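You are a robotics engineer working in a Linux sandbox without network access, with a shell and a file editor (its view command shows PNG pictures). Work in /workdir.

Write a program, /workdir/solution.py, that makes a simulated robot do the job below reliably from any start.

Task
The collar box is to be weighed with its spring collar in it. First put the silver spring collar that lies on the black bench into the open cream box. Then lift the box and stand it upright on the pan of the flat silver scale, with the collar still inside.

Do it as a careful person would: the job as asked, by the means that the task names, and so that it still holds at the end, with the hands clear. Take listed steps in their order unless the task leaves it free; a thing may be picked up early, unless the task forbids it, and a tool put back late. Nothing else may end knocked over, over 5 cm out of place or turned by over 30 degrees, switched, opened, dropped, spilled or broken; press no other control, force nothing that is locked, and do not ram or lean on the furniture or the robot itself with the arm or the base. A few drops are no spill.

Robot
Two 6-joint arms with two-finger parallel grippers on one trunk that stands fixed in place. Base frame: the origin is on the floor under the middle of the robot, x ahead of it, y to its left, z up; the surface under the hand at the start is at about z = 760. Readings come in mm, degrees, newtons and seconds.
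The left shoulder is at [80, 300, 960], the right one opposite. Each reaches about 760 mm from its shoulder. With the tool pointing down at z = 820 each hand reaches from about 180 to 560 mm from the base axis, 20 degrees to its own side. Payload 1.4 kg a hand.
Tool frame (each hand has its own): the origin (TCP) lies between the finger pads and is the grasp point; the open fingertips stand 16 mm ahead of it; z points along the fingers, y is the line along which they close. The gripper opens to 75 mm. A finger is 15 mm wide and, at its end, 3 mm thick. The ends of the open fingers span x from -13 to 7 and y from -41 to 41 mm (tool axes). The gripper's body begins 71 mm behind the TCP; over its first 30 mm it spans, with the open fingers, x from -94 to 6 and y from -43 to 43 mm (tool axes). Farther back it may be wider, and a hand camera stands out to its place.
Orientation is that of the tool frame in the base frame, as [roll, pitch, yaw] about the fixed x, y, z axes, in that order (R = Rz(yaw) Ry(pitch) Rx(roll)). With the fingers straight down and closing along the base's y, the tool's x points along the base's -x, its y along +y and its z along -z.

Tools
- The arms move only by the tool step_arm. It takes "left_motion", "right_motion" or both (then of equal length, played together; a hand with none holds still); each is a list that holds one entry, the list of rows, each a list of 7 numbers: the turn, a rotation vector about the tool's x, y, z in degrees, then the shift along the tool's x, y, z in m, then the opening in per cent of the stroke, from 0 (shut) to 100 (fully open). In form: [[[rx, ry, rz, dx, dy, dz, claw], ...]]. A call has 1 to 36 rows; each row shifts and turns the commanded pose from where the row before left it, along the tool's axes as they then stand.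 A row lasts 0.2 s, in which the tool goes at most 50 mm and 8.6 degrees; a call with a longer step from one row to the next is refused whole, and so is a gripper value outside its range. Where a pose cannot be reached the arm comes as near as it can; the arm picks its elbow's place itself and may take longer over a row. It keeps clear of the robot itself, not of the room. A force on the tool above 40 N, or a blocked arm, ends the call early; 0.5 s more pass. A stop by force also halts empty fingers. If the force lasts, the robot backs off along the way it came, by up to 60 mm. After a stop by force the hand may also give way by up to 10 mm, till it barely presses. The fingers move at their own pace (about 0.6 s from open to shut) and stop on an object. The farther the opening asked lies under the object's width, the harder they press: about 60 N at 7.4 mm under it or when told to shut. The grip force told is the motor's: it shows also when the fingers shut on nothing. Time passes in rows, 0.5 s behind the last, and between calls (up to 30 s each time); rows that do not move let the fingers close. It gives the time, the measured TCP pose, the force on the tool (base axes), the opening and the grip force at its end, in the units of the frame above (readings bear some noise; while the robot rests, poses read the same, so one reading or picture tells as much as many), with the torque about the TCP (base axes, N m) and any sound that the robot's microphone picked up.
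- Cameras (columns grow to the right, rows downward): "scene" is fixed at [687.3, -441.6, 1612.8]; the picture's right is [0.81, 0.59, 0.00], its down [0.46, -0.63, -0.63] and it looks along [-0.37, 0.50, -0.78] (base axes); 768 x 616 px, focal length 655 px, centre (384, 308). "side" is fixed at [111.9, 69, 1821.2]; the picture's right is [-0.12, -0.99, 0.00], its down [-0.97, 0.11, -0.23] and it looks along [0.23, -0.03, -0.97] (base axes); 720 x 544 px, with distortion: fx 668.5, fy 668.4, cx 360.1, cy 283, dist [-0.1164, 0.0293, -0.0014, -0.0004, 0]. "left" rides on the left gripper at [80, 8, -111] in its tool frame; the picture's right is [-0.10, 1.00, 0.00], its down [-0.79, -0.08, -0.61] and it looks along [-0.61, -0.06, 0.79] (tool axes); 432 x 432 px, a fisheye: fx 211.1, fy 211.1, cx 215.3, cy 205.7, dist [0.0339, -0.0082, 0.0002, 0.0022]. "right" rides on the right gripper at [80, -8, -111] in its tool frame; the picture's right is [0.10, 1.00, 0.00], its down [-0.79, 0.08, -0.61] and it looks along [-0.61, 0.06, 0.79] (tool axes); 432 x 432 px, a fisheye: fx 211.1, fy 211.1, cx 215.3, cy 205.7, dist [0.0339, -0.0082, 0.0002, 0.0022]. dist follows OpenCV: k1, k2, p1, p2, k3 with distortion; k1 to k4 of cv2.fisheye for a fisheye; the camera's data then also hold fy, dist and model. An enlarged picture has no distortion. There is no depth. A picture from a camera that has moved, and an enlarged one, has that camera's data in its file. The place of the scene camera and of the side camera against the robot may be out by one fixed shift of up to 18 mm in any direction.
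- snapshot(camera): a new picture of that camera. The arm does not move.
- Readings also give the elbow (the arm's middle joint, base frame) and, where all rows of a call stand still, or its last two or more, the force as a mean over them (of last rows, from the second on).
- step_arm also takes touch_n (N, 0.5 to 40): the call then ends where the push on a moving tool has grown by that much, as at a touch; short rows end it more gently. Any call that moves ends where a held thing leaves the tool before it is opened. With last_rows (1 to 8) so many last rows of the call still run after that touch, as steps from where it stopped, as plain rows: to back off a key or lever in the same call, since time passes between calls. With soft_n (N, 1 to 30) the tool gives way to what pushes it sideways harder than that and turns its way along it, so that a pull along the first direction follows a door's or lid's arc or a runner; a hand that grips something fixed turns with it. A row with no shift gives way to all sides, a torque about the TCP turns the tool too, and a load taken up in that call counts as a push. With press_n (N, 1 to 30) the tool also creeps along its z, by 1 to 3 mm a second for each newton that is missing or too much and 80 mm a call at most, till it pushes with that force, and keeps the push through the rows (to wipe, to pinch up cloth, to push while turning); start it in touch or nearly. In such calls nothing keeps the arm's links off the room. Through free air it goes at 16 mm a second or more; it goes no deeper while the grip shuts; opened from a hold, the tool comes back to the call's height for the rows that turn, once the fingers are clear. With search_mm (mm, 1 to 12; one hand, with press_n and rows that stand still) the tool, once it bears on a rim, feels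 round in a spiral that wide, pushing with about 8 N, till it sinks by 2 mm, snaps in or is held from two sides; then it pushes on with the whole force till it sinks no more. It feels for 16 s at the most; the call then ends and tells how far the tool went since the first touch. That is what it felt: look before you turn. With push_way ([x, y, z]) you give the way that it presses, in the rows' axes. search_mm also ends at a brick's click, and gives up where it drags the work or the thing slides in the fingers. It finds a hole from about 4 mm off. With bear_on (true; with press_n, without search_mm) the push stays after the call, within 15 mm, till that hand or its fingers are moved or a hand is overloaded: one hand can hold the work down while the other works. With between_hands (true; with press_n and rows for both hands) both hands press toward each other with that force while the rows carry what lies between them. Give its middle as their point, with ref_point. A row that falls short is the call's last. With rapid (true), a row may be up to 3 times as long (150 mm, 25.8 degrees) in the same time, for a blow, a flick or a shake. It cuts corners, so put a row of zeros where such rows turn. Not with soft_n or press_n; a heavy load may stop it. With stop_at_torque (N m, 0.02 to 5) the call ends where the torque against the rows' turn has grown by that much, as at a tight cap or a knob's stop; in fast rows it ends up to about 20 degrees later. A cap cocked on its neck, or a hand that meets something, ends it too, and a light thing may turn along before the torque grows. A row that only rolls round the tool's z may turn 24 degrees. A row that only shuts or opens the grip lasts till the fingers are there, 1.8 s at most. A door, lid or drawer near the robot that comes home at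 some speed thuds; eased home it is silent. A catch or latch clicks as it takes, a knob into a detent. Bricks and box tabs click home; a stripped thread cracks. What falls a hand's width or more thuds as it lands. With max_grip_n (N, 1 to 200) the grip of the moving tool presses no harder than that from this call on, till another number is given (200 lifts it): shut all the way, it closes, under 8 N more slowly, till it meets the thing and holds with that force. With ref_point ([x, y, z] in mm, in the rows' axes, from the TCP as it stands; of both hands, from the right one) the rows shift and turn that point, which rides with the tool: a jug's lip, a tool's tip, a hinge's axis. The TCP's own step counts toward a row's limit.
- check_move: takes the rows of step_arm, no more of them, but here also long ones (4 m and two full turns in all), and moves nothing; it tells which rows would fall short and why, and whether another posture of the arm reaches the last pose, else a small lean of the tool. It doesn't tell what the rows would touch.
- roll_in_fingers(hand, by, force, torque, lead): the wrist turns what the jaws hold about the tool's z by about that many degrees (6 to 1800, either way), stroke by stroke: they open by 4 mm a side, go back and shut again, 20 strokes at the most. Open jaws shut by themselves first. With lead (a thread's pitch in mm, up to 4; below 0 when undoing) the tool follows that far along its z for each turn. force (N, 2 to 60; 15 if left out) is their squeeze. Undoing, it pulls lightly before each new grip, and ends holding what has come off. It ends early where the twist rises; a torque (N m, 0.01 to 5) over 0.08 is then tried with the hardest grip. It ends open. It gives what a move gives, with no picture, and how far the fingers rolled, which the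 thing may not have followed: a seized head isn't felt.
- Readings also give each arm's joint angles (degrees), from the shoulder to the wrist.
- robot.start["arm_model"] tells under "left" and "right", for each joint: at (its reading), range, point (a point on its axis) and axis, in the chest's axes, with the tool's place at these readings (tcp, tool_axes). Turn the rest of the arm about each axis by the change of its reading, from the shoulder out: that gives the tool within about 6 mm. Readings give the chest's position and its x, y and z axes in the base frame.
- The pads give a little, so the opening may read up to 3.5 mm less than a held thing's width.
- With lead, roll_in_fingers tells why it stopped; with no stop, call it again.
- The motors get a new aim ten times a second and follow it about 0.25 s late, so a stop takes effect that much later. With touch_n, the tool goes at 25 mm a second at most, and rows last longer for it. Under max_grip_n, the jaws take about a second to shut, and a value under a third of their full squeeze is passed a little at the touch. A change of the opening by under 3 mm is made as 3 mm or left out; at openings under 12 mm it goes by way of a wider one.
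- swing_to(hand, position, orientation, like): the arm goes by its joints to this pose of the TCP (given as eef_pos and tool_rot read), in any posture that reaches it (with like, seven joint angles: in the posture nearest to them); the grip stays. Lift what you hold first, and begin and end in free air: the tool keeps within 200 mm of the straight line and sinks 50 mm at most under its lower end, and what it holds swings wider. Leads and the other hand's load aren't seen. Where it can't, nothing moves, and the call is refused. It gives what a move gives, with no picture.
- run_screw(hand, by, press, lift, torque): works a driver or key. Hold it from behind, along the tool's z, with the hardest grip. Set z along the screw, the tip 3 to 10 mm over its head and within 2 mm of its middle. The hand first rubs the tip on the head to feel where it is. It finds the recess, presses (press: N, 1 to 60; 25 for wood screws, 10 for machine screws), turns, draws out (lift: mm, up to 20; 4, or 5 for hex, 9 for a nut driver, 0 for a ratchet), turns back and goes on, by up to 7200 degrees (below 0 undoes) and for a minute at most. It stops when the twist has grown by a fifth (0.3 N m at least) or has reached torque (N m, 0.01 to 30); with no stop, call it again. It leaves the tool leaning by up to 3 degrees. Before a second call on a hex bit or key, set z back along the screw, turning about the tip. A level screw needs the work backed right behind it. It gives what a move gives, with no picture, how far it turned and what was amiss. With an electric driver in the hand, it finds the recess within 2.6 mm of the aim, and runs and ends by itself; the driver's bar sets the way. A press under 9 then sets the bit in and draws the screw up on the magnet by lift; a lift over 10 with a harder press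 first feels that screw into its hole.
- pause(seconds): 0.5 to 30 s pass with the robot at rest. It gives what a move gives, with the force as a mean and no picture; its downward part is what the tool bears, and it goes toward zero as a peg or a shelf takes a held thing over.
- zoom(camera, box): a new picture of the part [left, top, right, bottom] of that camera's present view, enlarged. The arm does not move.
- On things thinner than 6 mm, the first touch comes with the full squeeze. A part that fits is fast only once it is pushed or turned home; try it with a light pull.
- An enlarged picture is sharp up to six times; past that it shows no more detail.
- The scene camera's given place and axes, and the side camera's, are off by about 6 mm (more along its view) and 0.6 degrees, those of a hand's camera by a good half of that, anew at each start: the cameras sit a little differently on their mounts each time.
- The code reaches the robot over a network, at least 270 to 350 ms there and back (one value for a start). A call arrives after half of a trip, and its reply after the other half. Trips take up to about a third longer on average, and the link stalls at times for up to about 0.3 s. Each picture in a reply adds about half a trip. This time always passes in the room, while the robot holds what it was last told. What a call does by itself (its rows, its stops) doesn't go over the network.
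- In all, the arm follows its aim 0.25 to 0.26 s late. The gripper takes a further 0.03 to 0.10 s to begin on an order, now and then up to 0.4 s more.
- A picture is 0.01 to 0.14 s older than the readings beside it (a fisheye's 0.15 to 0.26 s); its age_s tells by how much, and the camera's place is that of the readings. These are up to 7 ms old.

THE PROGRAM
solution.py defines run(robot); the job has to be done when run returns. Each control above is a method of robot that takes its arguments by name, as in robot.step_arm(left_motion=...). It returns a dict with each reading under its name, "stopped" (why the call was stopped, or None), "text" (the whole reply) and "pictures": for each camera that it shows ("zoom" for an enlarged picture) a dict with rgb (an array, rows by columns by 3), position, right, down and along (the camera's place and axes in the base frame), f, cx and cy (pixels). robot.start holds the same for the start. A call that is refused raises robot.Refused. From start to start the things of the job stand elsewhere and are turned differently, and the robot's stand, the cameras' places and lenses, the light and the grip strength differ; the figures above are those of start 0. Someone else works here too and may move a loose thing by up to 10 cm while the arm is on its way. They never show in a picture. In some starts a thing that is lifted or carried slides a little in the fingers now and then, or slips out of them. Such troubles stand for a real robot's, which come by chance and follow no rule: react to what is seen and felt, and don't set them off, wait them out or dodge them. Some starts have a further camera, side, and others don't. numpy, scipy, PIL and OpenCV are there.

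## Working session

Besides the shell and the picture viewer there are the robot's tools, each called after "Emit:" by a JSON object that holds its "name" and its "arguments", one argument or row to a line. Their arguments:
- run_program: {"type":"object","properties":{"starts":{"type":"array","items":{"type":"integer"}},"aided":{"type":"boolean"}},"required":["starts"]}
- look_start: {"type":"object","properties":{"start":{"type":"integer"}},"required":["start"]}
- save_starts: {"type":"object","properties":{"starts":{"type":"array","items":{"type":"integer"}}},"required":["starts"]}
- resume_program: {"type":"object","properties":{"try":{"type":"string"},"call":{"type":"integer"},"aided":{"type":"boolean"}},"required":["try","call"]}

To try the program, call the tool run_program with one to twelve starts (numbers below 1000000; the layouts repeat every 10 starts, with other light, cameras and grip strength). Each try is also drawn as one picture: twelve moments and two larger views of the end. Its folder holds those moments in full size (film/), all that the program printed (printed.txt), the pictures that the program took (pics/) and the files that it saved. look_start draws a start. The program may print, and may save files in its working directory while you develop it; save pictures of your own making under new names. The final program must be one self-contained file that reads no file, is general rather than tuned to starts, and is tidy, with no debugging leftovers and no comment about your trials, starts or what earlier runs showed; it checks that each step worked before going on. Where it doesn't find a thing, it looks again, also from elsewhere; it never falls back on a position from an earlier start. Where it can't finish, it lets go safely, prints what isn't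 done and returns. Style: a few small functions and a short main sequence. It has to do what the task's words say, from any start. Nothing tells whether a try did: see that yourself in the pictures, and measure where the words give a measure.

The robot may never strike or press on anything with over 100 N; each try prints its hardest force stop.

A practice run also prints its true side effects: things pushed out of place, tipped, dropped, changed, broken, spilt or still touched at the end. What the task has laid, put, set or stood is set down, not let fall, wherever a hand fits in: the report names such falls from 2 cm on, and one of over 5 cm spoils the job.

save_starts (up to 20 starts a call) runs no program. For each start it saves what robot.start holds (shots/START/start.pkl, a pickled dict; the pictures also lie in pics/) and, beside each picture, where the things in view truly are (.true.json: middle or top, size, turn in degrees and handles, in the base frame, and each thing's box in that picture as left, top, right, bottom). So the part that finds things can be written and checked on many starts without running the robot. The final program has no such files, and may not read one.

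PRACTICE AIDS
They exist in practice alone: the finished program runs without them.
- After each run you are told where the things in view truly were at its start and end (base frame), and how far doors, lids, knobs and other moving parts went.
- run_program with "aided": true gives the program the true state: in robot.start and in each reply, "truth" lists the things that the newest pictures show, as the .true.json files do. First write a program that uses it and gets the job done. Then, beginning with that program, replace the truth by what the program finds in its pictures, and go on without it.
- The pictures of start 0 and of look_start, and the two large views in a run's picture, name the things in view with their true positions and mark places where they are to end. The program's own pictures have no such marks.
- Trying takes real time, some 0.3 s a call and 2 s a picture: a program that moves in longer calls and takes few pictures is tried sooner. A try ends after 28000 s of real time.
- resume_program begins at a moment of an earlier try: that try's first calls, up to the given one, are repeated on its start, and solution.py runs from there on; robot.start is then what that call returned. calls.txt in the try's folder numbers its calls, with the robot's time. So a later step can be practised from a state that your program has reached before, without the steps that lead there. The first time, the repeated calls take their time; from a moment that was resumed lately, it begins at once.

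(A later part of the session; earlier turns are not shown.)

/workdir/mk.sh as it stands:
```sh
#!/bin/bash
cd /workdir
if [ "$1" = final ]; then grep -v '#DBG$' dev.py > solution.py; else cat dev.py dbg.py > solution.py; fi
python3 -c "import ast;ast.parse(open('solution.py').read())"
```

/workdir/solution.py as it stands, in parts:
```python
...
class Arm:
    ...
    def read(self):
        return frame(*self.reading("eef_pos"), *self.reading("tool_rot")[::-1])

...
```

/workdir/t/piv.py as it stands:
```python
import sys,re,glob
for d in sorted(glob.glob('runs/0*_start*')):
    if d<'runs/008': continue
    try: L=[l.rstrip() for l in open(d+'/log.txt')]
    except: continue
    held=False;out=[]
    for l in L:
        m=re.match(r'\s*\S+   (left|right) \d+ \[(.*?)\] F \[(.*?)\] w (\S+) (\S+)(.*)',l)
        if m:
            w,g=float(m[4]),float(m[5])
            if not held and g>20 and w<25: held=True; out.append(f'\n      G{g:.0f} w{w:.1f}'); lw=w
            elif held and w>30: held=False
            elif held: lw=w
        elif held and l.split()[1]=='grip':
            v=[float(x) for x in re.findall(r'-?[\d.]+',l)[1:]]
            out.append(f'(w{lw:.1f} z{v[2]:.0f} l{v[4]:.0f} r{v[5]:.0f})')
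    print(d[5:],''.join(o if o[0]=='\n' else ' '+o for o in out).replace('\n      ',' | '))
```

Emit:
{"name": "run_program", "arguments": {
  "starts": [20,288,126,124,13,19,2,5],
  "aided": true
}}

```text
start 20: the program ran to its end; ended at 157 s after 90 calls; force stops 0; side effects: none; picture: runs/018_start20/film.png
truly, at the start (base frame, mm): spring collar middle [459.0, -160.0, 771.0], turned 142.0 degrees; A-marked box top [412.0, 56.0, 763.0], turned -176.0 degrees; A-marked box middle [412.0, 56.0, 848.0], turned -176.0 degrees; kitchen scale pan top [364.0, 290.0, 778.0], turned -90.0 degrees; kitchen scale middle [346.0, 290.0, 769.0], turned -90.0 degrees; kitchen scale tare button middle [260.0, 235.0, 779.0], slid to -0.0 (shut 0.0, open 2.0); collar grip middle [482.0, -161.0, 775.0], turned to -0.0 degrees (shut 0.0, open 40.0); A-marked box front latch middle [552.0, 65.0, 911.0], turned to 165.0 degrees (shut 0.0, open 165.0); A-marked box rear latch middle [272.0, 47.0, 911.0], turned to 165.0 degrees (shut 0.0, open 165.0); grey latch tongue middle [562.0, 66.0, 904.0], turned to 0.0 degrees (shut 0.0, open 20.0); grey latch tongue middle [262.0, 46.0, 904.0], turned to 0.0 degrees (shut 0.0, open 20.0)
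truly, at the end (base frame, mm): spring collar middle [373.0, 257.0, 792.0], turned 92.0 degrees; A-marked box top [367.0, 294.0, 781.0], turned 143.0 degrees; A-marked box middle [367.0, 294.0, 866.0], turned 143.0 degrees; kitchen scale pan top [364.0, 290.0, 778.0], turned -90.0 degrees; grey latch tongue middle [246.0, 384.0, 922.0], turned to 0.0 degrees (shut 0.0, open 20.0); A-marked box rear latch middle [254.0, 378.0, 929.0], turned to 165.0 degrees (shut 0.0, open 165.0); kitchen scale tare button middle [260.0, 235.0, 779.0], slid to -0.0 (shut 0.0, open 2.0); kitchen scale middle [346.0, 290.0, 769.0], turned -90.0 degrees
truly, parts that move: kitchen scale tare button slides from 0 (shut) to 2 (open) mm: -0 at the start, -0 to -0 on the way, -0 at the end; collar grip turns from 0 (shut) to 40 (open) degrees: -0 at the start, -0 to 3.4 on the way, -0 at the end; A-marked box front latch turns from 0 (shut) to 165 (open) degrees: 165 at the start, 165 to 165 on the way, 165 at the end; A-marked box rear latch turns from 0 (shut) to 165 (open) degrees: 165 at the start, 165 to 165 on the way, 165 at the end; grey latch tongue turns from 0 (shut) to 20 (open) degrees: 0 at the start, 0 to 0 on the way, 0 at the end; grey latch tongue turns from 0 (shut) to 20 (open) degrees: 0 at the start, 0 to 0 on the way, 0 at the end; grey latch tongue turns from 0 (shut) to 20 (open) degrees: 0 at the start, 0 to 0 on the way, 0 at the end; grey latch tongue turns from 0 (shut) to 20 (open) degrees: 0 at the start, 0 to 0 on the way, 0 at the end

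start 288: the program ran to its end; ended at 159 s after 81 calls; force stops 0; side effects: none; picture: runs/018_start288/film.png
truly, at the start (base frame, mm): spring collar middle [450.0, -442.0, 771.0], turned -127.0 degrees; A-marked box top [422.0, -238.0, 763.0], turned -173.0 degrees; A-marked box middle [422.0, -238.0, 848.0], turned -173.0 degrees; kitchen scale pan top [448.0, -2.0, 778.0], turned -90.0 degrees; kitchen scale middle [430.0, -2.0, 769.0], turned -90.0 degrees; collar grip middle [451.0, -418.0, 775.0], turned to -0.0 degrees (shut 0.0, open 40.0); grey latch tongue middle [273.0, -256.0, 904.0], turned to 0.0 degrees (shut 0.0, open 20.0); A-marked box rear latch middle [282.0, -254.0, 911.0], turned to 165.0 degrees (shut 0.0, open 165.0); kitchen scale tare button middle [344.0, -57.0, 779.0], slid to -0.0 (shut 0.0, open 2.0)
truly, at the end (base frame, mm): spring collar middle [469.0, -12.0, 792.0], turned 140.0 degrees; A-marked box top [453.0, 7.0, 781.0], turned 143.0 degrees; A-marked box middle [453.0, 7.0, 866.0], turned 143.0 degrees; kitchen scale pan top [448.0, -2.0, 778.0], turned -90.0 degrees; grey latch tongue middle [333.0, 98.0, 922.0], turned to 0.0 degrees (shut 0.0, open 20.0); A-marked box rear latch middle [340.0, 92.0, 929.0], turned to 165.0 degrees (shut 0.0, open 165.0)
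truly, parts that move: collar grip turns from 0 (shut) to 40 (open) degrees: -0 at the start, -0 to 3.2 on the way, -0 at the end; grey latch tongue turns from 0 (shut) to 20 (open) degrees: 0 at the start, 0 to 0 on the way, 0 at the end; A-marked box rear latch turns from 0 (shut) to 165 (open) degrees: 165 at the start, 165 to 165 on the way, 165 at the end; kitchen scale tare button slides from 0 (shut) to 2 (open) mm: -0 at the start, -0 to -0 on the way, -0 at the end; grey latch tongue turns from 0 (shut) to 20 (open) degrees: 0 at the start, 0 to 0 on the way, 0 at the end; A-marked box front latch turns from 0 (shut) to 165 (open) degrees: 165 at the start, 165 to 165 on the way, 165 at the end; grey latch tongue turns from 0 (shut) to 20 (open) degrees: 0 at the start, 0 to 0 on the way, 0 at the end; grey latch tongue turns from 0 (shut) to 20 (open) degrees: 0 at the start, 0 to 0 on the way, 0 at the end

start 126: the program ran to its end; ended at 139 s after 78 calls; force stops 0; side effects: none; picture: runs/018_start126/film.png
truly, at the start (base frame, mm): spring collar middle [344.0, -239.0, 771.0], turned 162.0 degrees; A-marked box top [425.0, -21.0, 763.0], turned -173.0 degrees; A-marked box middle [425.0, -21.0, 848.0], turned -173.0 degrees; kitchen scale pan top [498.0, 223.0, 778.0], turned -90.0 degrees; collar grip middle [367.0, -232.0, 775.0], turned to -0.0 degrees (shut 0.0, open 40.0); kitchen scale middle [480.0, 223.0, 769.0], turned -90.0 degrees; kitchen scale tare button middle [394.0, 168.0, 779.0], slid to -0.0 (shut 0.0, open 2.0); A-marked box front latch middle [565.0, -3.0, 911.0], turned to 165.0 degrees (shut 0.0, open 165.0); grey latch tongue middle [574.0, -2.0, 904.0], turned to 0.0 degrees (shut 0.0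, open 20.0)
truly, at the end (base frame, mm): spring collar middle [520.0, 204.0, 792.0], turned 145.0 degrees; A-marked box top [498.0, 227.0, 781.0], turned 141.0 degrees; A-marked box middle [498.0, 227.0, 866.0], turned 141.0 degrees; kitchen scale pan top [498.0, 223.0, 778.0], turned -90.0 degrees; grey latch tongue middle [381.0, 320.0, 922.0], turned to 0.0 degrees (shut 0.0, open 20.0); kitchen scale tare button middle [394.0, 168.0, 779.0], slid to -0.0 (shut 0.0, open 2.0); kitchen scale middle [480.0, 223.0, 769.0], turned -90.0 degrees; collar grip middle [544.0, 205.0, 796.0], turned to -0.0 degrees (shut 0.0, open 40.0); A-marked box front latch middle [608.0, 139.0, 929.0], turned to 165.0 degrees (shut 0.0, open 165.0); grey latch tongue middle [616.0, 133.0, 922.0], turned to 0.0 degrees (shut 0.0, open 20.0)
truly, parts that move: collar grip turns from 0 (shut) to 40 (open) degrees: -0 at the start, -0 to 2.8 on the way, -0 at the end; kitchen scale tare button slides from 0 (shut) to 2 (open) mm: -0 at the start, -0 to -0 on the way, -0 at the end; A-marked box front latch turns from 0 (shut) to 165 (open) degrees: 165 at the start, 165 to 165 on the way, 165 at the end; grey latch tongue turns from 0 (shut) to 20 (open) degrees: 0 at the start, 0 to 0 on the way, 0 at the end; A-marked box rear latch turns from 0 (shut) to 165 (open) degrees: 165 at the start, 165 to 165 on the way, 165 at the end; grey latch tongue turns from 0 (shut) to 20 (open) degrees: 0 at the start, 0 to 0 on the way, 0 at the end; grey latch tongue turns from 0 (shut) to 20 (open) degrees: 0 at the start, 0 to 0 on the way, 0 at the end; grey latch tongue turns from 0 (shut) to 20 (open) degrees: 0 at the start, 0 to 0 on the way, 0 at the end

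start 124: the program ran to its end; ended at 147 s after 75 calls; force stops 0; side effects: none; picture: runs/018_start124/film.png
truly, at the start (base frame, mm): spring collar middle [367.0, -209.0, 771.0], turned -94.0 degrees; A-marked box top [520.0, 93.0, 763.0], turned 0.0 degrees; A-marked box middle [520.0, 93.0, 848.0], turned 0.0 degrees; kitchen scale pan top [498.0, 303.0, 778.0], turned -90.0 degrees; kitchen scale tare button middle [394.0, 248.0, 779.0], slid to -0.0 (shut 0.0, open 2.0); kitchen scale middle [480.0, 303.0, 769.0], turned -90.0 degrees; collar grip middle [354.0, -189.0, 775.0], turned to -0.0 degrees (shut 0.0, open 40.0); A-marked box front latch middle [379.0, 93.0, 911.0], turned to 165.0 degrees (shut 0.0, open 165.0); grey latch tongue middle [370.0, 93.0, 904.0], turned to 0.0 degrees (shut 0.0, open 20.0); A-marked box rear latch middle [661.0, 93.0, 911.0], turned to 165.0 degrees (shut 0.0, open 165.0); grey latch tongue middle [670.0, 93.0, 904.0], turned to 0.0 degrees (shut 0.0, open 20.0)
truly, at the end (base frame, mm): spring collar middle [530.0, 291.0, 792.0], turned 156.0 degrees; A-marked box top [502.0, 306.0, 781.0], turned -37.0 degrees; A-marked box middle [502.0, 306.0, 866.0], turned -37.0 degrees; kitchen scale pan top [498.0, 303.0, 778.0], turned -90.0 degrees; A-marked box front latch middle [389.0, 391.0, 929.0], turned to 165.0 degrees (shut 0.0, open 165.0); grey latch tongue middle [381.0, 396.0, 922.0], turned to 0.0 degrees (shut 0.0, open 20.0); kitchen scale tare button middle [394.0, 248.0, 779.0], slid to -0.0 (shut 0.0, open 2.0); kitchen scale middle [480.0, 303.0, 769.0], turned -90.0 degrees; collar grip middle [554.0, 296.0, 796.0], turned to -0.0 degrees (shut 0.0, open 40.0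); A-marked box rear latch middle [614.0, 222.0, 929.0], turned to 165.0 degrees (shut 0.0, open 165.0); grey latch tongue middle [622.0, 216.0, 922.0], turned to 0.0 degrees (shut 0.0, open 20.0)
truly, parts that move: kitchen scale tare button slides from 0 (shut) to 2 (open) mm: -0 at the start, -0 to -0 on the way, -0 at the end; collar grip turns from 0 (shut) to 40 (open) degrees: -0 at the start, -0 to 2.2 on the way, -0 at the end; A-marked box front latch turns from 0 (shut) to 165 (open) degrees: 165 at the start, 165 to 165 on the way, 165 at the end; grey latch tongue turns from 0 (shut) to 20 (open) degrees: 0 at the start, 0 to 0 on the way, 0 at the end; A-marked box rear latch turns from 0 (shut) to 165 (open) degrees: 165 at the start, 165 to 165 on the way, 165 at the end; grey latch tongue turns from 0 (shut) to 20 (open) degrees: 0 at the start, 0 to 0 on the way, 0 at the end; grey latch tongue turns from 0 (shut) to 20 (open) degrees: 0 at the start, 0 to 0 on the way, 0 at the end; grey strap end turns from 0 (shut) to 33 (open) degrees: -0 at the start, -0 to -0 on the way, -0 at the end

start 13: the program ran to its end; ended at 145 s after 80 calls; force stops 0; side effects: none; picture: runs/018_start13/film.png
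truly, at the start (base frame, mm): spring collar middle [564.0, -164.0, 771.0], turned -178.0 degrees; A-marked box top [457.0, 16.0, 763.0], turned 4.0 degrees; A-marked box middle [457.0, 16.0, 848.0], turned 4.0 degrees; kitchen scale pan top [485.0, 240.0, 778.0], turned -90.0 degrees; kitchen scale middle [467.0, 240.0, 769.0], turned -90.0 degrees; kitchen scale tare button middle [381.0, 185.0, 779.0], slid to -0.0 (shut 0.0, open 2.0); collar grip middle [583.0, -150.0, 775.0], turned to -0.0 degrees (shut 0.0, open 40.0); A-marked box rear latch middle [597.0, 26.0, 911.0], turned to 165.0 degrees (shut 0.0, open 165.0); grey latch tongue middle [607.0, 27.0, 904.0], turned to 0.0 degrees (shut 0.0, open 20.0)
truly, at the end (base frame, mm): spring collar middle [496.0, 225.0, 792.0], turned 136.0 degrees; A-marked box top [484.0, 244.0, 781.0], turned -38.0 degrees; A-marked box middle [484.0, 244.0, 866.0], turned -38.0 degrees; kitchen scale pan top [485.0, 240.0, 778.0], turned -90.0 degrees; kitchen scale tare button middle [381.0, 185.0, 779.0], slid to -0.0 (shut 0.0, open 2.0); kitchen scale middle [467.0, 240.0, 769.0], turned -90.0 degrees; collar grip middle [520.0, 222.0, 796.0], turned to -0.0 degrees (shut 0.0, open 40.0); A-marked box rear latch middle [594.0, 157.0, 929.0], turned to 165.0 degrees (shut 0.0, open 165.0); grey latch tongue middle [602.0, 151.0, 922.0], turned to 0.0 degrees (shut 0.0, open 20.0)
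truly, parts that move: kitchen scale tare button slides from 0 (shut) to 2 (open) mm: -0 at the start, -0 to -0 on the way, -0 at the end; collar grip turns from 0 (shut) to 40 (open) degrees: -0 at the start, -0 to 3 on the way, -0 at the end; A-marked box rear latch turns from 0 (shut) to 165 (open) degrees: 165 at the start, 165 to 165 on the way, 165 at the end; grey latch tongue turns from 0 (shut) to 20 (open) degrees: 0 at the start, 0 to 0 on the way, 0 at the end; grey strap end turns from 0 (shut) to 33 (open) degrees: -0 at the start, -0 to -0 on the way, -0 at the end; A-marked box front latch turns from 0 (shut) to 165 (open) degrees: 165 at the start, 165 to 165 on the way, 165 at the end; grey latch tongue turns from 0 (shut) to 20 (open) degrees: 0 at the start, 0 to 0 on the way, 0 at the end; grey latch tongue turns from 0 (shut) to 20 (open) degrees: 0 at the start, 0 to 0 on the way, 0 at the end

start 19: the program ran to its end; ended at 190 s after 105 calls; force stops 0; side effects: none; picture: runs/018_start19/film.png
truly, at the start (base frame, mm): spring collar middle [447.0, -321.0, 771.0], turned -123.0 degrees; A-marked box top [661.0, -121.0, 763.0], turned 89.0 degrees; A-marked box middle [661.0, -121.0, 848.0], turned 89.0 degrees; kitchen scale pan top [577.0, 190.0, 778.0], turned -90.0 degrees; collar grip middle [446.0, -297.0, 775.0], turned to -0.0 degrees (shut 0.0, open 40.0); kitchen scale tare button middle [473.0, 135.0, 779.0], slid to -0.0 (shut 0.0, open 2.0); kitchen scale middle [559.0, 190.0, 769.0], turned -90.0 degrees; grey latch tongue middle [659.0, -271.0, 904.0], turned to 0.0 degrees (shut 0.0, open 20.0); A-marked box front latch middle [660.0, -262.0, 911.0], turned to 165.0 degrees (shut 0.0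, open 165.0); grey latch tongue middle [663.0, 29.0, 904.0], turned to 0.0 degrees (shut 0.0, open 20.0); A-marked box rear latch middle [662.0, 20.0, 911.0], turned to 165.0 degrees (shut 0.0, open 165.0)
truly, at the end (base frame, mm): spring collar middle [585.0, 225.0, 792.0], turned -90.0 degrees; A-marked box top [580.0, 196.0, 781.0], turned 92.0 degrees; A-marked box middle [580.0, 196.0, 866.0], turned 92.0 degrees; kitchen scale pan top [577.0, 190.0, 778.0], turned -90.0 degrees; collar grip middle [571.0, 244.0, 796.0], turned to -0.0 degrees (shut 0.0, open 40.0); kitchen scale tare button middle [473.0, 135.0, 779.0], slid to -0.0 (shut 0.0, open 2.0); kitchen scale middle [559.0, 190.0, 769.0], turned -90.0 degrees; A-marked box front latch middle [585.0, 56.0, 929.0], turned to 165.0 degrees (shut 0.0, open 165.0)
truly, parts that move: collar grip turns from 0 (shut) to 40 (open) degrees: -0 at the start, -0 to 3.5 on the way, -0 at the end; kitchen scale tare button slides from 0 (shut) to 2 (open) mm: -0 at the start, -0 to -0 on the way, -0 at the end; grey latch tongue turns from 0 (shut) to 20 (open) degrees: 0 at the start, 0 to 0 on the way, 0 at the end; A-marked box front latch turns from 0 (shut) to 165 (open) degrees: 165 at the start, 165 to 165 on the way, 165 at the end; grey latch tongue turns from 0 (shut) to 20 (open) degrees: 0 at the start, 0 to 0 on the way, 0 at the end; A-marked box rear latch turns from 0 (shut) to 165 (open) degrees: 165 at the start, 165 to 165 on the way, 165 at the end; grey latch tongue turns from 0 (shut) to 20 (open) degrees: 0 at the start, 0 to 0 on the way, 0 at the end; grey strap end turns from 0 (shut) to 33 (open) degrees: -0 at the start, -0 to -0 on the way, -0 at the end

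start 2: the program ran to its end; ended at 139 s after 79 calls; force stops 0; side effects: none; picture: runs/018_start2/film.png
truly, at the start (base frame, mm): spring collar middle [503.0, -215.0, 771.0], turned 180.0 degrees; A-marked box top [476.0, 19.0, 763.0], turned 180.0 degrees; A-marked box middle [476.0, 19.0, 848.0], turned 180.0 degrees; kitchen scale pan top [548.0, 255.0, 778.0], turned -90.0 degrees; kitchen scale tare button middle [444.0, 200.0, 779.0], slid to -0.0 (shut 0.0, open 2.0); kitchen scale middle [530.0, 255.0, 769.0], turned -90.0 degrees; collar grip middle [523.0, -201.0, 775.0], turned to -0.0 degrees (shut 0.0, open 40.0); grey latch tongue middle [326.0, 20.0, 904.0], turned to 0.0 degrees (shut 0.0, open 20.0); A-marked box front latch middle [617.0, 18.0, 911.0], turned to 165.0 degrees (shut 0.0, open 165.0); grey latch tongue middle [626.0, 18.0, 904.0], turned to 0.0 degrees (shut 0.0, open 20.0)
truly, at the end (base frame, mm): spring collar middle [559.0, 290.0, 792.0], turned -88.0 degrees; A-marked box top [552.0, 257.0, 781.0], turned -89.0 degrees; A-marked box middle [552.0, 257.0, 866.0], turned -89.0 degrees; kitchen scale pan top [548.0, 255.0, 778.0], turned -90.0 degrees; A-marked box front latch middle [550.0, 397.0, 929.0], turned to 165.0 degrees (shut 0.0, open 165.0); grey latch tongue middle [549.0, 407.0, 922.0], turned to 0.0 degrees (shut 0.0, open 20.0); kitchen scale tare button middle [444.0, 200.0, 779.0], slid to -0.0 (shut 0.0, open 2.0); collar grip middle [545.0, 309.0, 796.0], turned to -0.0 degrees (shut 0.0, open 40.0); kitchen scale middle [530.0, 255.0, 769.0], turned -90.0 degrees; A-marked box rear latch middle [555.0, 116.0, 929.0], turned to 165.0 degrees (shut 0.0, open 165.0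); grey latch tongue middle [555.0, 106.0, 922.0], turned to 0.0 degrees (shut 0.0, open 20.0)
truly, parts that move: kitchen scale tare button slides from 0 (shut) to 2 (open) mm: -0 at the start, -0 to -0 on the way, -0 at the end; collar grip turns from 0 (shut) to 40 (open) degrees: -0 at the start, -0 to 2.4 on the way, -0 at the end; grey latch tongue turns from 0 (shut) to 20 (open) degrees: 0 at the start, 0 to 0 on the way, 0 at the end; A-marked box front latch turns from 0 (shut) to 165 (open) degrees: 165 at the start, 165 to 165 on the way, 165 at the end; grey latch tongue turns from 0 (shut) to 20 (open) degrees: 0 at the start, 0 to 0 on the way, 0 at the end; grey latch tongue turns from 0 (shut) to 20 (open) degrees: 0 at the start, 0 to 0 on the way, 0 at the end; A-marked box rear latch turns from 0 (shut) to 165 (open) degrees: 165 at the start, 165 to 165 on the way, 165 at the end; grey latch tongue turns from 0 (shut) to 20 (open) degrees: 0 at the start, 0 to 0 on the way, 0 at the end

start 5: the program ran to its end; ended at 214 s after 108 calls; force stops 0; side effects: none; picture: runs/018_start5/film.png
truly, at the start (base frame, mm): spring collar middle [585.0, -275.0, 771.0], turned 73.0 degrees; A-marked box top [612.0, -34.0, 763.0], turned 12.0 degrees; A-marked box middle [612.0, -34.0, 848.0], turned 12.0 degrees; kitchen scale pan top [579.0, 190.0, 778.0], turned -90.0 degrees; kitchen scale tare button middle [475.0, 135.0, 779.0], slid to -0.0 (shut 0.0, open 2.0); collar grip middle [592.0, -298.0, 775.0], turned to -0.0 degrees (shut 0.0, open 40.0); kitchen scale middle [561.0, 190.0, 769.0], turned -90.0 degrees; grey latch tongue middle [465.0, -65.0, 904.0], turned to 0.0 degrees (shut 0.0, open 20.0);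 A-marked box front latch middle [474.0, -63.0, 911.0], turned to 165.0 degrees (shut 0.0, open 165.0)
truly, at the end (base frame, mm): spring collar middle [590.0, 207.0, 792.0], turned -100.0 degrees; A-marked box top [593.0, 196.0, 781.0], turned 84.0 degrees; A-marked box middle [593.0, 196.0, 866.0], turned 84.0 degrees; kitchen scale pan top [579.0, 190.0, 778.0], turned -90.0 degrees; kitchen scale tare button middle [475.0, 135.0, 779.0], slid to -0.0 (shut 0.0, open 2.0); collar grip middle [580.0, 229.0, 796.0], turned to -0.0 degrees (shut 0.0, open 40.0); kitchen scale middle [561.0, 190.0, 769.0], turned -90.0 degrees; A-marked box front latch middle [579.0, 56.0, 929.0], turned to 165.0 degrees (shut 0.0, open 165.0); grey latch tongue middle [578.0, 47.0, 922.0], turned to 0.0 degrees (shut 0.0, open 20.0)
truly, parts that move: kitchen scale tare button slides from 0 (shut) to 2 (open) mm: -0 at the start, -0 to -0 on the way, -0 at the end; collar grip turns from 0 (shut) to 40 (open) degrees: -0 at the start, -0 to 0.5 on the way, -0 at the end; grey latch tongue turns from 0 (shut) to 20 (open) degrees: 0 at the start, 0 to 0 on the way, 0 at the end; A-marked box front latch turns from 0 (shut) to 165 (open) degrees: 165 at the start, 165 to 165 on the way, 165 at the end; grey latch tongue turns from 0 (shut) to 20 (open) degrees: 0 at the start, 0 to 0 on the way, 0 at the end; grey latch tongue turns from 0 (shut) to 20 (open) degrees: 0 at the start, 0 to 0 on the way, 0 at the end; grey strap end turns from 0 (shut) to 33 (open) degrees: -0 at the start, -0 to -0 on the way, -0 at the end; A-marked box lid handle slides from 0 (shut) to 22 (open) mm: -0 at the start, -0 to -0 on the way, -0 at the end
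```

```bash
cd /workdir; ./sm.py 018 | cut -c1-600; python3 t/piv.py | grep ^018 | cut -c1-330
```

```text
018_start2 136.8 | 36.5:Gr61 38.8:NOTE held [-3 -1 -1 | -0.6 0.8 1.2] 0.60 38.8:drop plan 17.8 46.8:NOTE held [-6 -0 -3 | 1.7 1.9 1.8] 0.64 61.4:w70/0 71.2:NOTE in box 0.74 77.7:on scale? [-52 -235 1 | -0.2 -1.2 0.0] button 93 95.3:Gl8 129.0:w50/0 136.8:on scale? [25 2 22 | 91.3 0.0 -1.8] button 25
018_start5 211.3 | 40.0:Gr9 59.3:w50/0 96.0:Gr59 98.2:NOTE held [-4 -1 -8 | 0.7 1.7 2.0] 0.59 98.2:drop plan 15.4 109.7:NOTE held [-4 -1 -4 | 2.1 1.3 1.3] 0.61 125.9:w70/0 135.0:NOTE in box 0.67 144.6:on scale? [-57 -215 6 | 10.0 0.4 0.2] button 75 164.5:Gl7 203.8:w50/0 211.3:on scale? [30 2 23 | 84.8 0.1 0.5] button 23
018_start13 142.7 | 37.5:Gr60 39.5:NOTE held [2 -1 -2 | -0.2 -0.5 0.7] 0.66 39.5:drop plan 17.9 45.8:NOTE held [2 -1 2 | 2.1 1.4 -0.4] 0.67 65.4:w71/0 74.6:NOTE in box 0.73 80.8:on scale? [-10 -222 -3 | 4.2 0.0 0.5] button 85 101.7:Gl8 136.2:w50/0 142.7:on scale? [17 4 18 | -38.3 0.2 0.1] button 23
018_start19 187.6 | 36.6:Gr9 59.0:w50/0 88.8:Gr60 90.9:NOTE held [-1 1 -3 | -1.5 1.9 1.0] 0.70 90.9:drop plan 17.8 99.0:NOTE held [0 -1 1 | -0.5 1.2 1.5] 0.64 117.3:w70/0 125.8:NOTE in box 0.76 131.7:on scale? [-96 -217 2 | -169.9 0.5 0.5] button 70 146.3:Gl7 179.6:w50/0 187.6:on scale? [22 3 21 | -88.2 -0.4 0.3] button 22
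018_start20 153.9 | 50.9:Gr60 52.9:NOTE held [-1 1 -3 | -0.3 0.7 -0.2] 0.68 52.9:drop plan 18.1 59.3:NOTE held [1 -1 1 | -0.2 6.7 3.0] 0.71 77.8:w70/0 86.7:NOTE in box 0.71 93.0:on scale? [65 -232 1 | 3.6 -0.2 0.3] button 107 112.0:Gl9 114.0:w13/1 115.4:Gl9 145.5:w50/0 153.9:on scale? [23 3 13 | -36.5 0.9 0.1] button 24
018_start124 144.2 | 36.6:Gr60 38.6:NOTE held [3 1 0 | -1.3 -0.5 0.1] 0.72 38.6:drop plan 17.0 47.9:NOTE held [-6 0 -1 | -2.4 2.1 2.3] 0.68 65.6:w70/0 75.0:NOTE in box 0.71 81.9:on scale? [42 -210 1 | 0.3 -1.3 0.0] button 74 101.0:Gl8 137.8:w50/0 144.2:on scale? [20 3 19 | -36.8 -0.3 0.4] button 23
018_start126 136.4 | 33.3:Gr60 35.4:NOTE held [0 -1 -2 | 1.1 0.1 1.1] 0.69 35.4:drop plan 17.9 42.1:NOTE held [-1 2 -3 | -0.8 0.8 0.0] 0.63 59.4:w70/0 68.3:NOTE in box 0.72 74.0:on scale? [-54 -242 -0 | 7.2 -0.4 0.4] button 102 90.3:Gl9 130.0:w50/0 136.4:on scale? [20 5 18 | -38.5 -0.2 0.7] button 25
018_start288 156.8 | 43.9:Gr60 46.2:NOTE held [-3 2 -2 | -0.9 -0.1 1.1] 0.65 46.2:drop plan 17.5 53.9:NOTE held [4 0 2 | -0.7 6.4 -0.3] 0.59 69.5:w70/0 78.4:NOTE in box 0.67 85.5:on scale? [-8 -237 4 | 6.9 0.2 0.1] button 103 105.1:Gr8 146.6:w50/0 156.8:on scale? [22 7 22 | -36.9 0.1 -0.1] button 27
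018_start124  | G51 w8.4 (w8.4 z135 l36 r8) (w8.4 z134 l36 r9) (w8.4 z133 l36 r8) (w8.4 z134 l36 r9) (w8.4 z134 l36 r8)
018_start126  | G54 w9.2 (w9.0 z151 l36 r-11) (w8.8 z148 l37 r-11) (w8.8 z143 l37 r-9) (w8.6 z137 l39 r-11) (w8.6 z135 l40 r-11) (w8.6 z137 l41 r-11)
018_start13  | G52 w8.2 (w8.2 z142 l24 r-9) (w8.2 z140 l25 r-8) (w8.2 z140 l25 r-8) (w8.2 z138 l25 r-8) (w8.2 z139 l25 r-8)
018_start19  | G54 w8.9 (w8.9 z144 l40 r-9) (w8.9 z145 l40 r-9) (w8.9 z146 l40 r-9) (w8.9 z148 l39 r-10) | G54 w7.3 (w7.3 z140 l10 r-7) (w7.3 z139 l11 r-7) (w7.3 z139 l11 r-7) (w7.3 z140 l11 r-7) (w7.3 z140 l11 r-7)
018_start2  | G57 w7.7 (w7.7 z137 l17 r-9) (w7.7 z136 l17 r-8) (w7.7 z134 l18 r-8) (w7.7 z135 l19 r-7) (w7.7 z136 l20 r-6)
018_start20  | G60 w8.8 (w9.0 z151 l17 r-8) (w9.0 z149 l17 r-8) (w9.0 z149 l17 r-8) (w9.0 z150 l17 r-7) (w9.0 z151 l17 r-8) (w9.0 z150 l17 r-8)
018_start288  | G58 w7.9 (w7.9 z140 l20 r8) (w7.9 z139 l20 r8) (w7.9 z137 l20 r9) (w7.9 z139 l20 r9) (w7.9 z139 l20 r9) (w7.9 z140 l20 r9)
018_start5  | G53 w9.0 (w8.7 z143 l39 r9) (w8.7 z142 l39 r10) (w8.7 z142 l39 r10) | G53 w7.1 (w7.1 z136 l14 r-9) (w7.1 z134 l14 r-8) (w7.1 z132 l14 r-8) (w7.1 z131 l14 r-8) (w7.1 z132 l14 r-8)
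```

View /workdir/runs/018_start288/film.png

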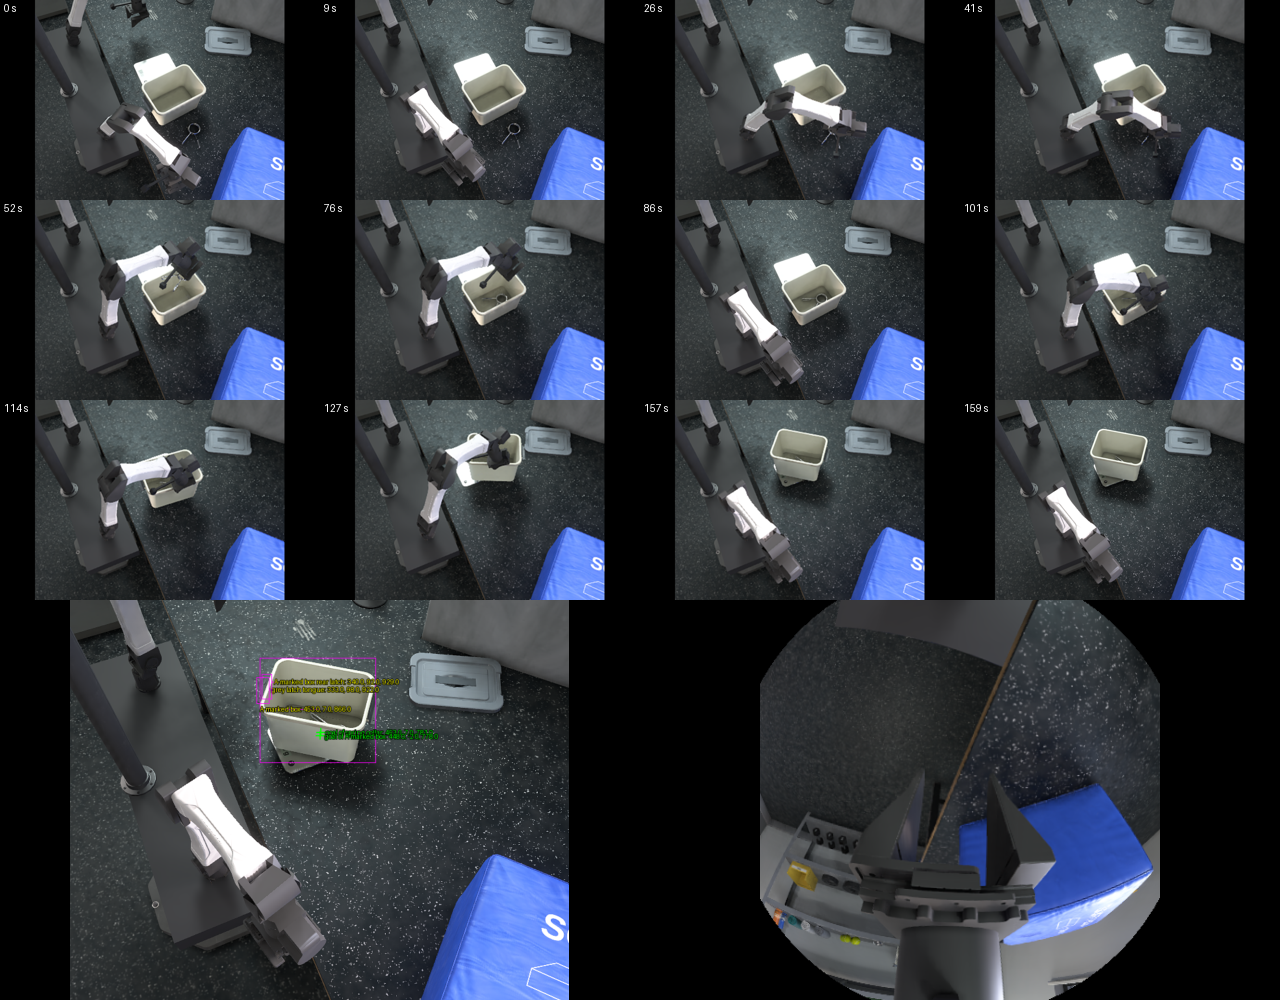

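```bash
cd /workdir; ./mk.sh final; cp solution.py t/final_v5.py; wc -l solution.py; grep -n "DBG\|truth\|open(\|pickle" solution.py; awk 'length>120' solution.py; python3 -m pyflakes solution.py 2>&1 | head; grep -n "#" solution.py; python3 - <<'E'
import ast,re
s=open('/workdir/solution.py').read(); t=ast.parse(s)
names=[n.name for n in ast.walk(t) if isinstance(n,ast.FunctionDef)]
print(len(names),[n for n in set(names) if len(re.findall(r'\b'+n+r'\b',s))<2])
print(sorted(((n.end_lineno-n.lineno+1,n.name) for n in ast.walk(t) if isinstance(n,ast.FunctionDef)),reverse=True)[:6])
E
```

```text
1096 solution.py
python3.13: No module named pyflakes
31:# ---------------------------------------------------------------- geometry
98:# ---------------------------------------------------------------- what the things look like
143:# ---------------------------------------------------------------- pictures
351:# ---------------------------------------------------------------- reach and room
430:# ---------------------------------------------------------------- the robot
594:# ---------------------------------------------------------------- finding the things
726:# ---------------------------------------------------------------- the collar
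903:# ---------------------------------------------------------------- the box
1068:# ---------------------------------------------------------------- the job
116 []
[(27, 'sweep'), (27, 'register'), (23, 'plan_carry'), (22, 'posture'), (22, 'carry_box'), (21, 'fit')]
```

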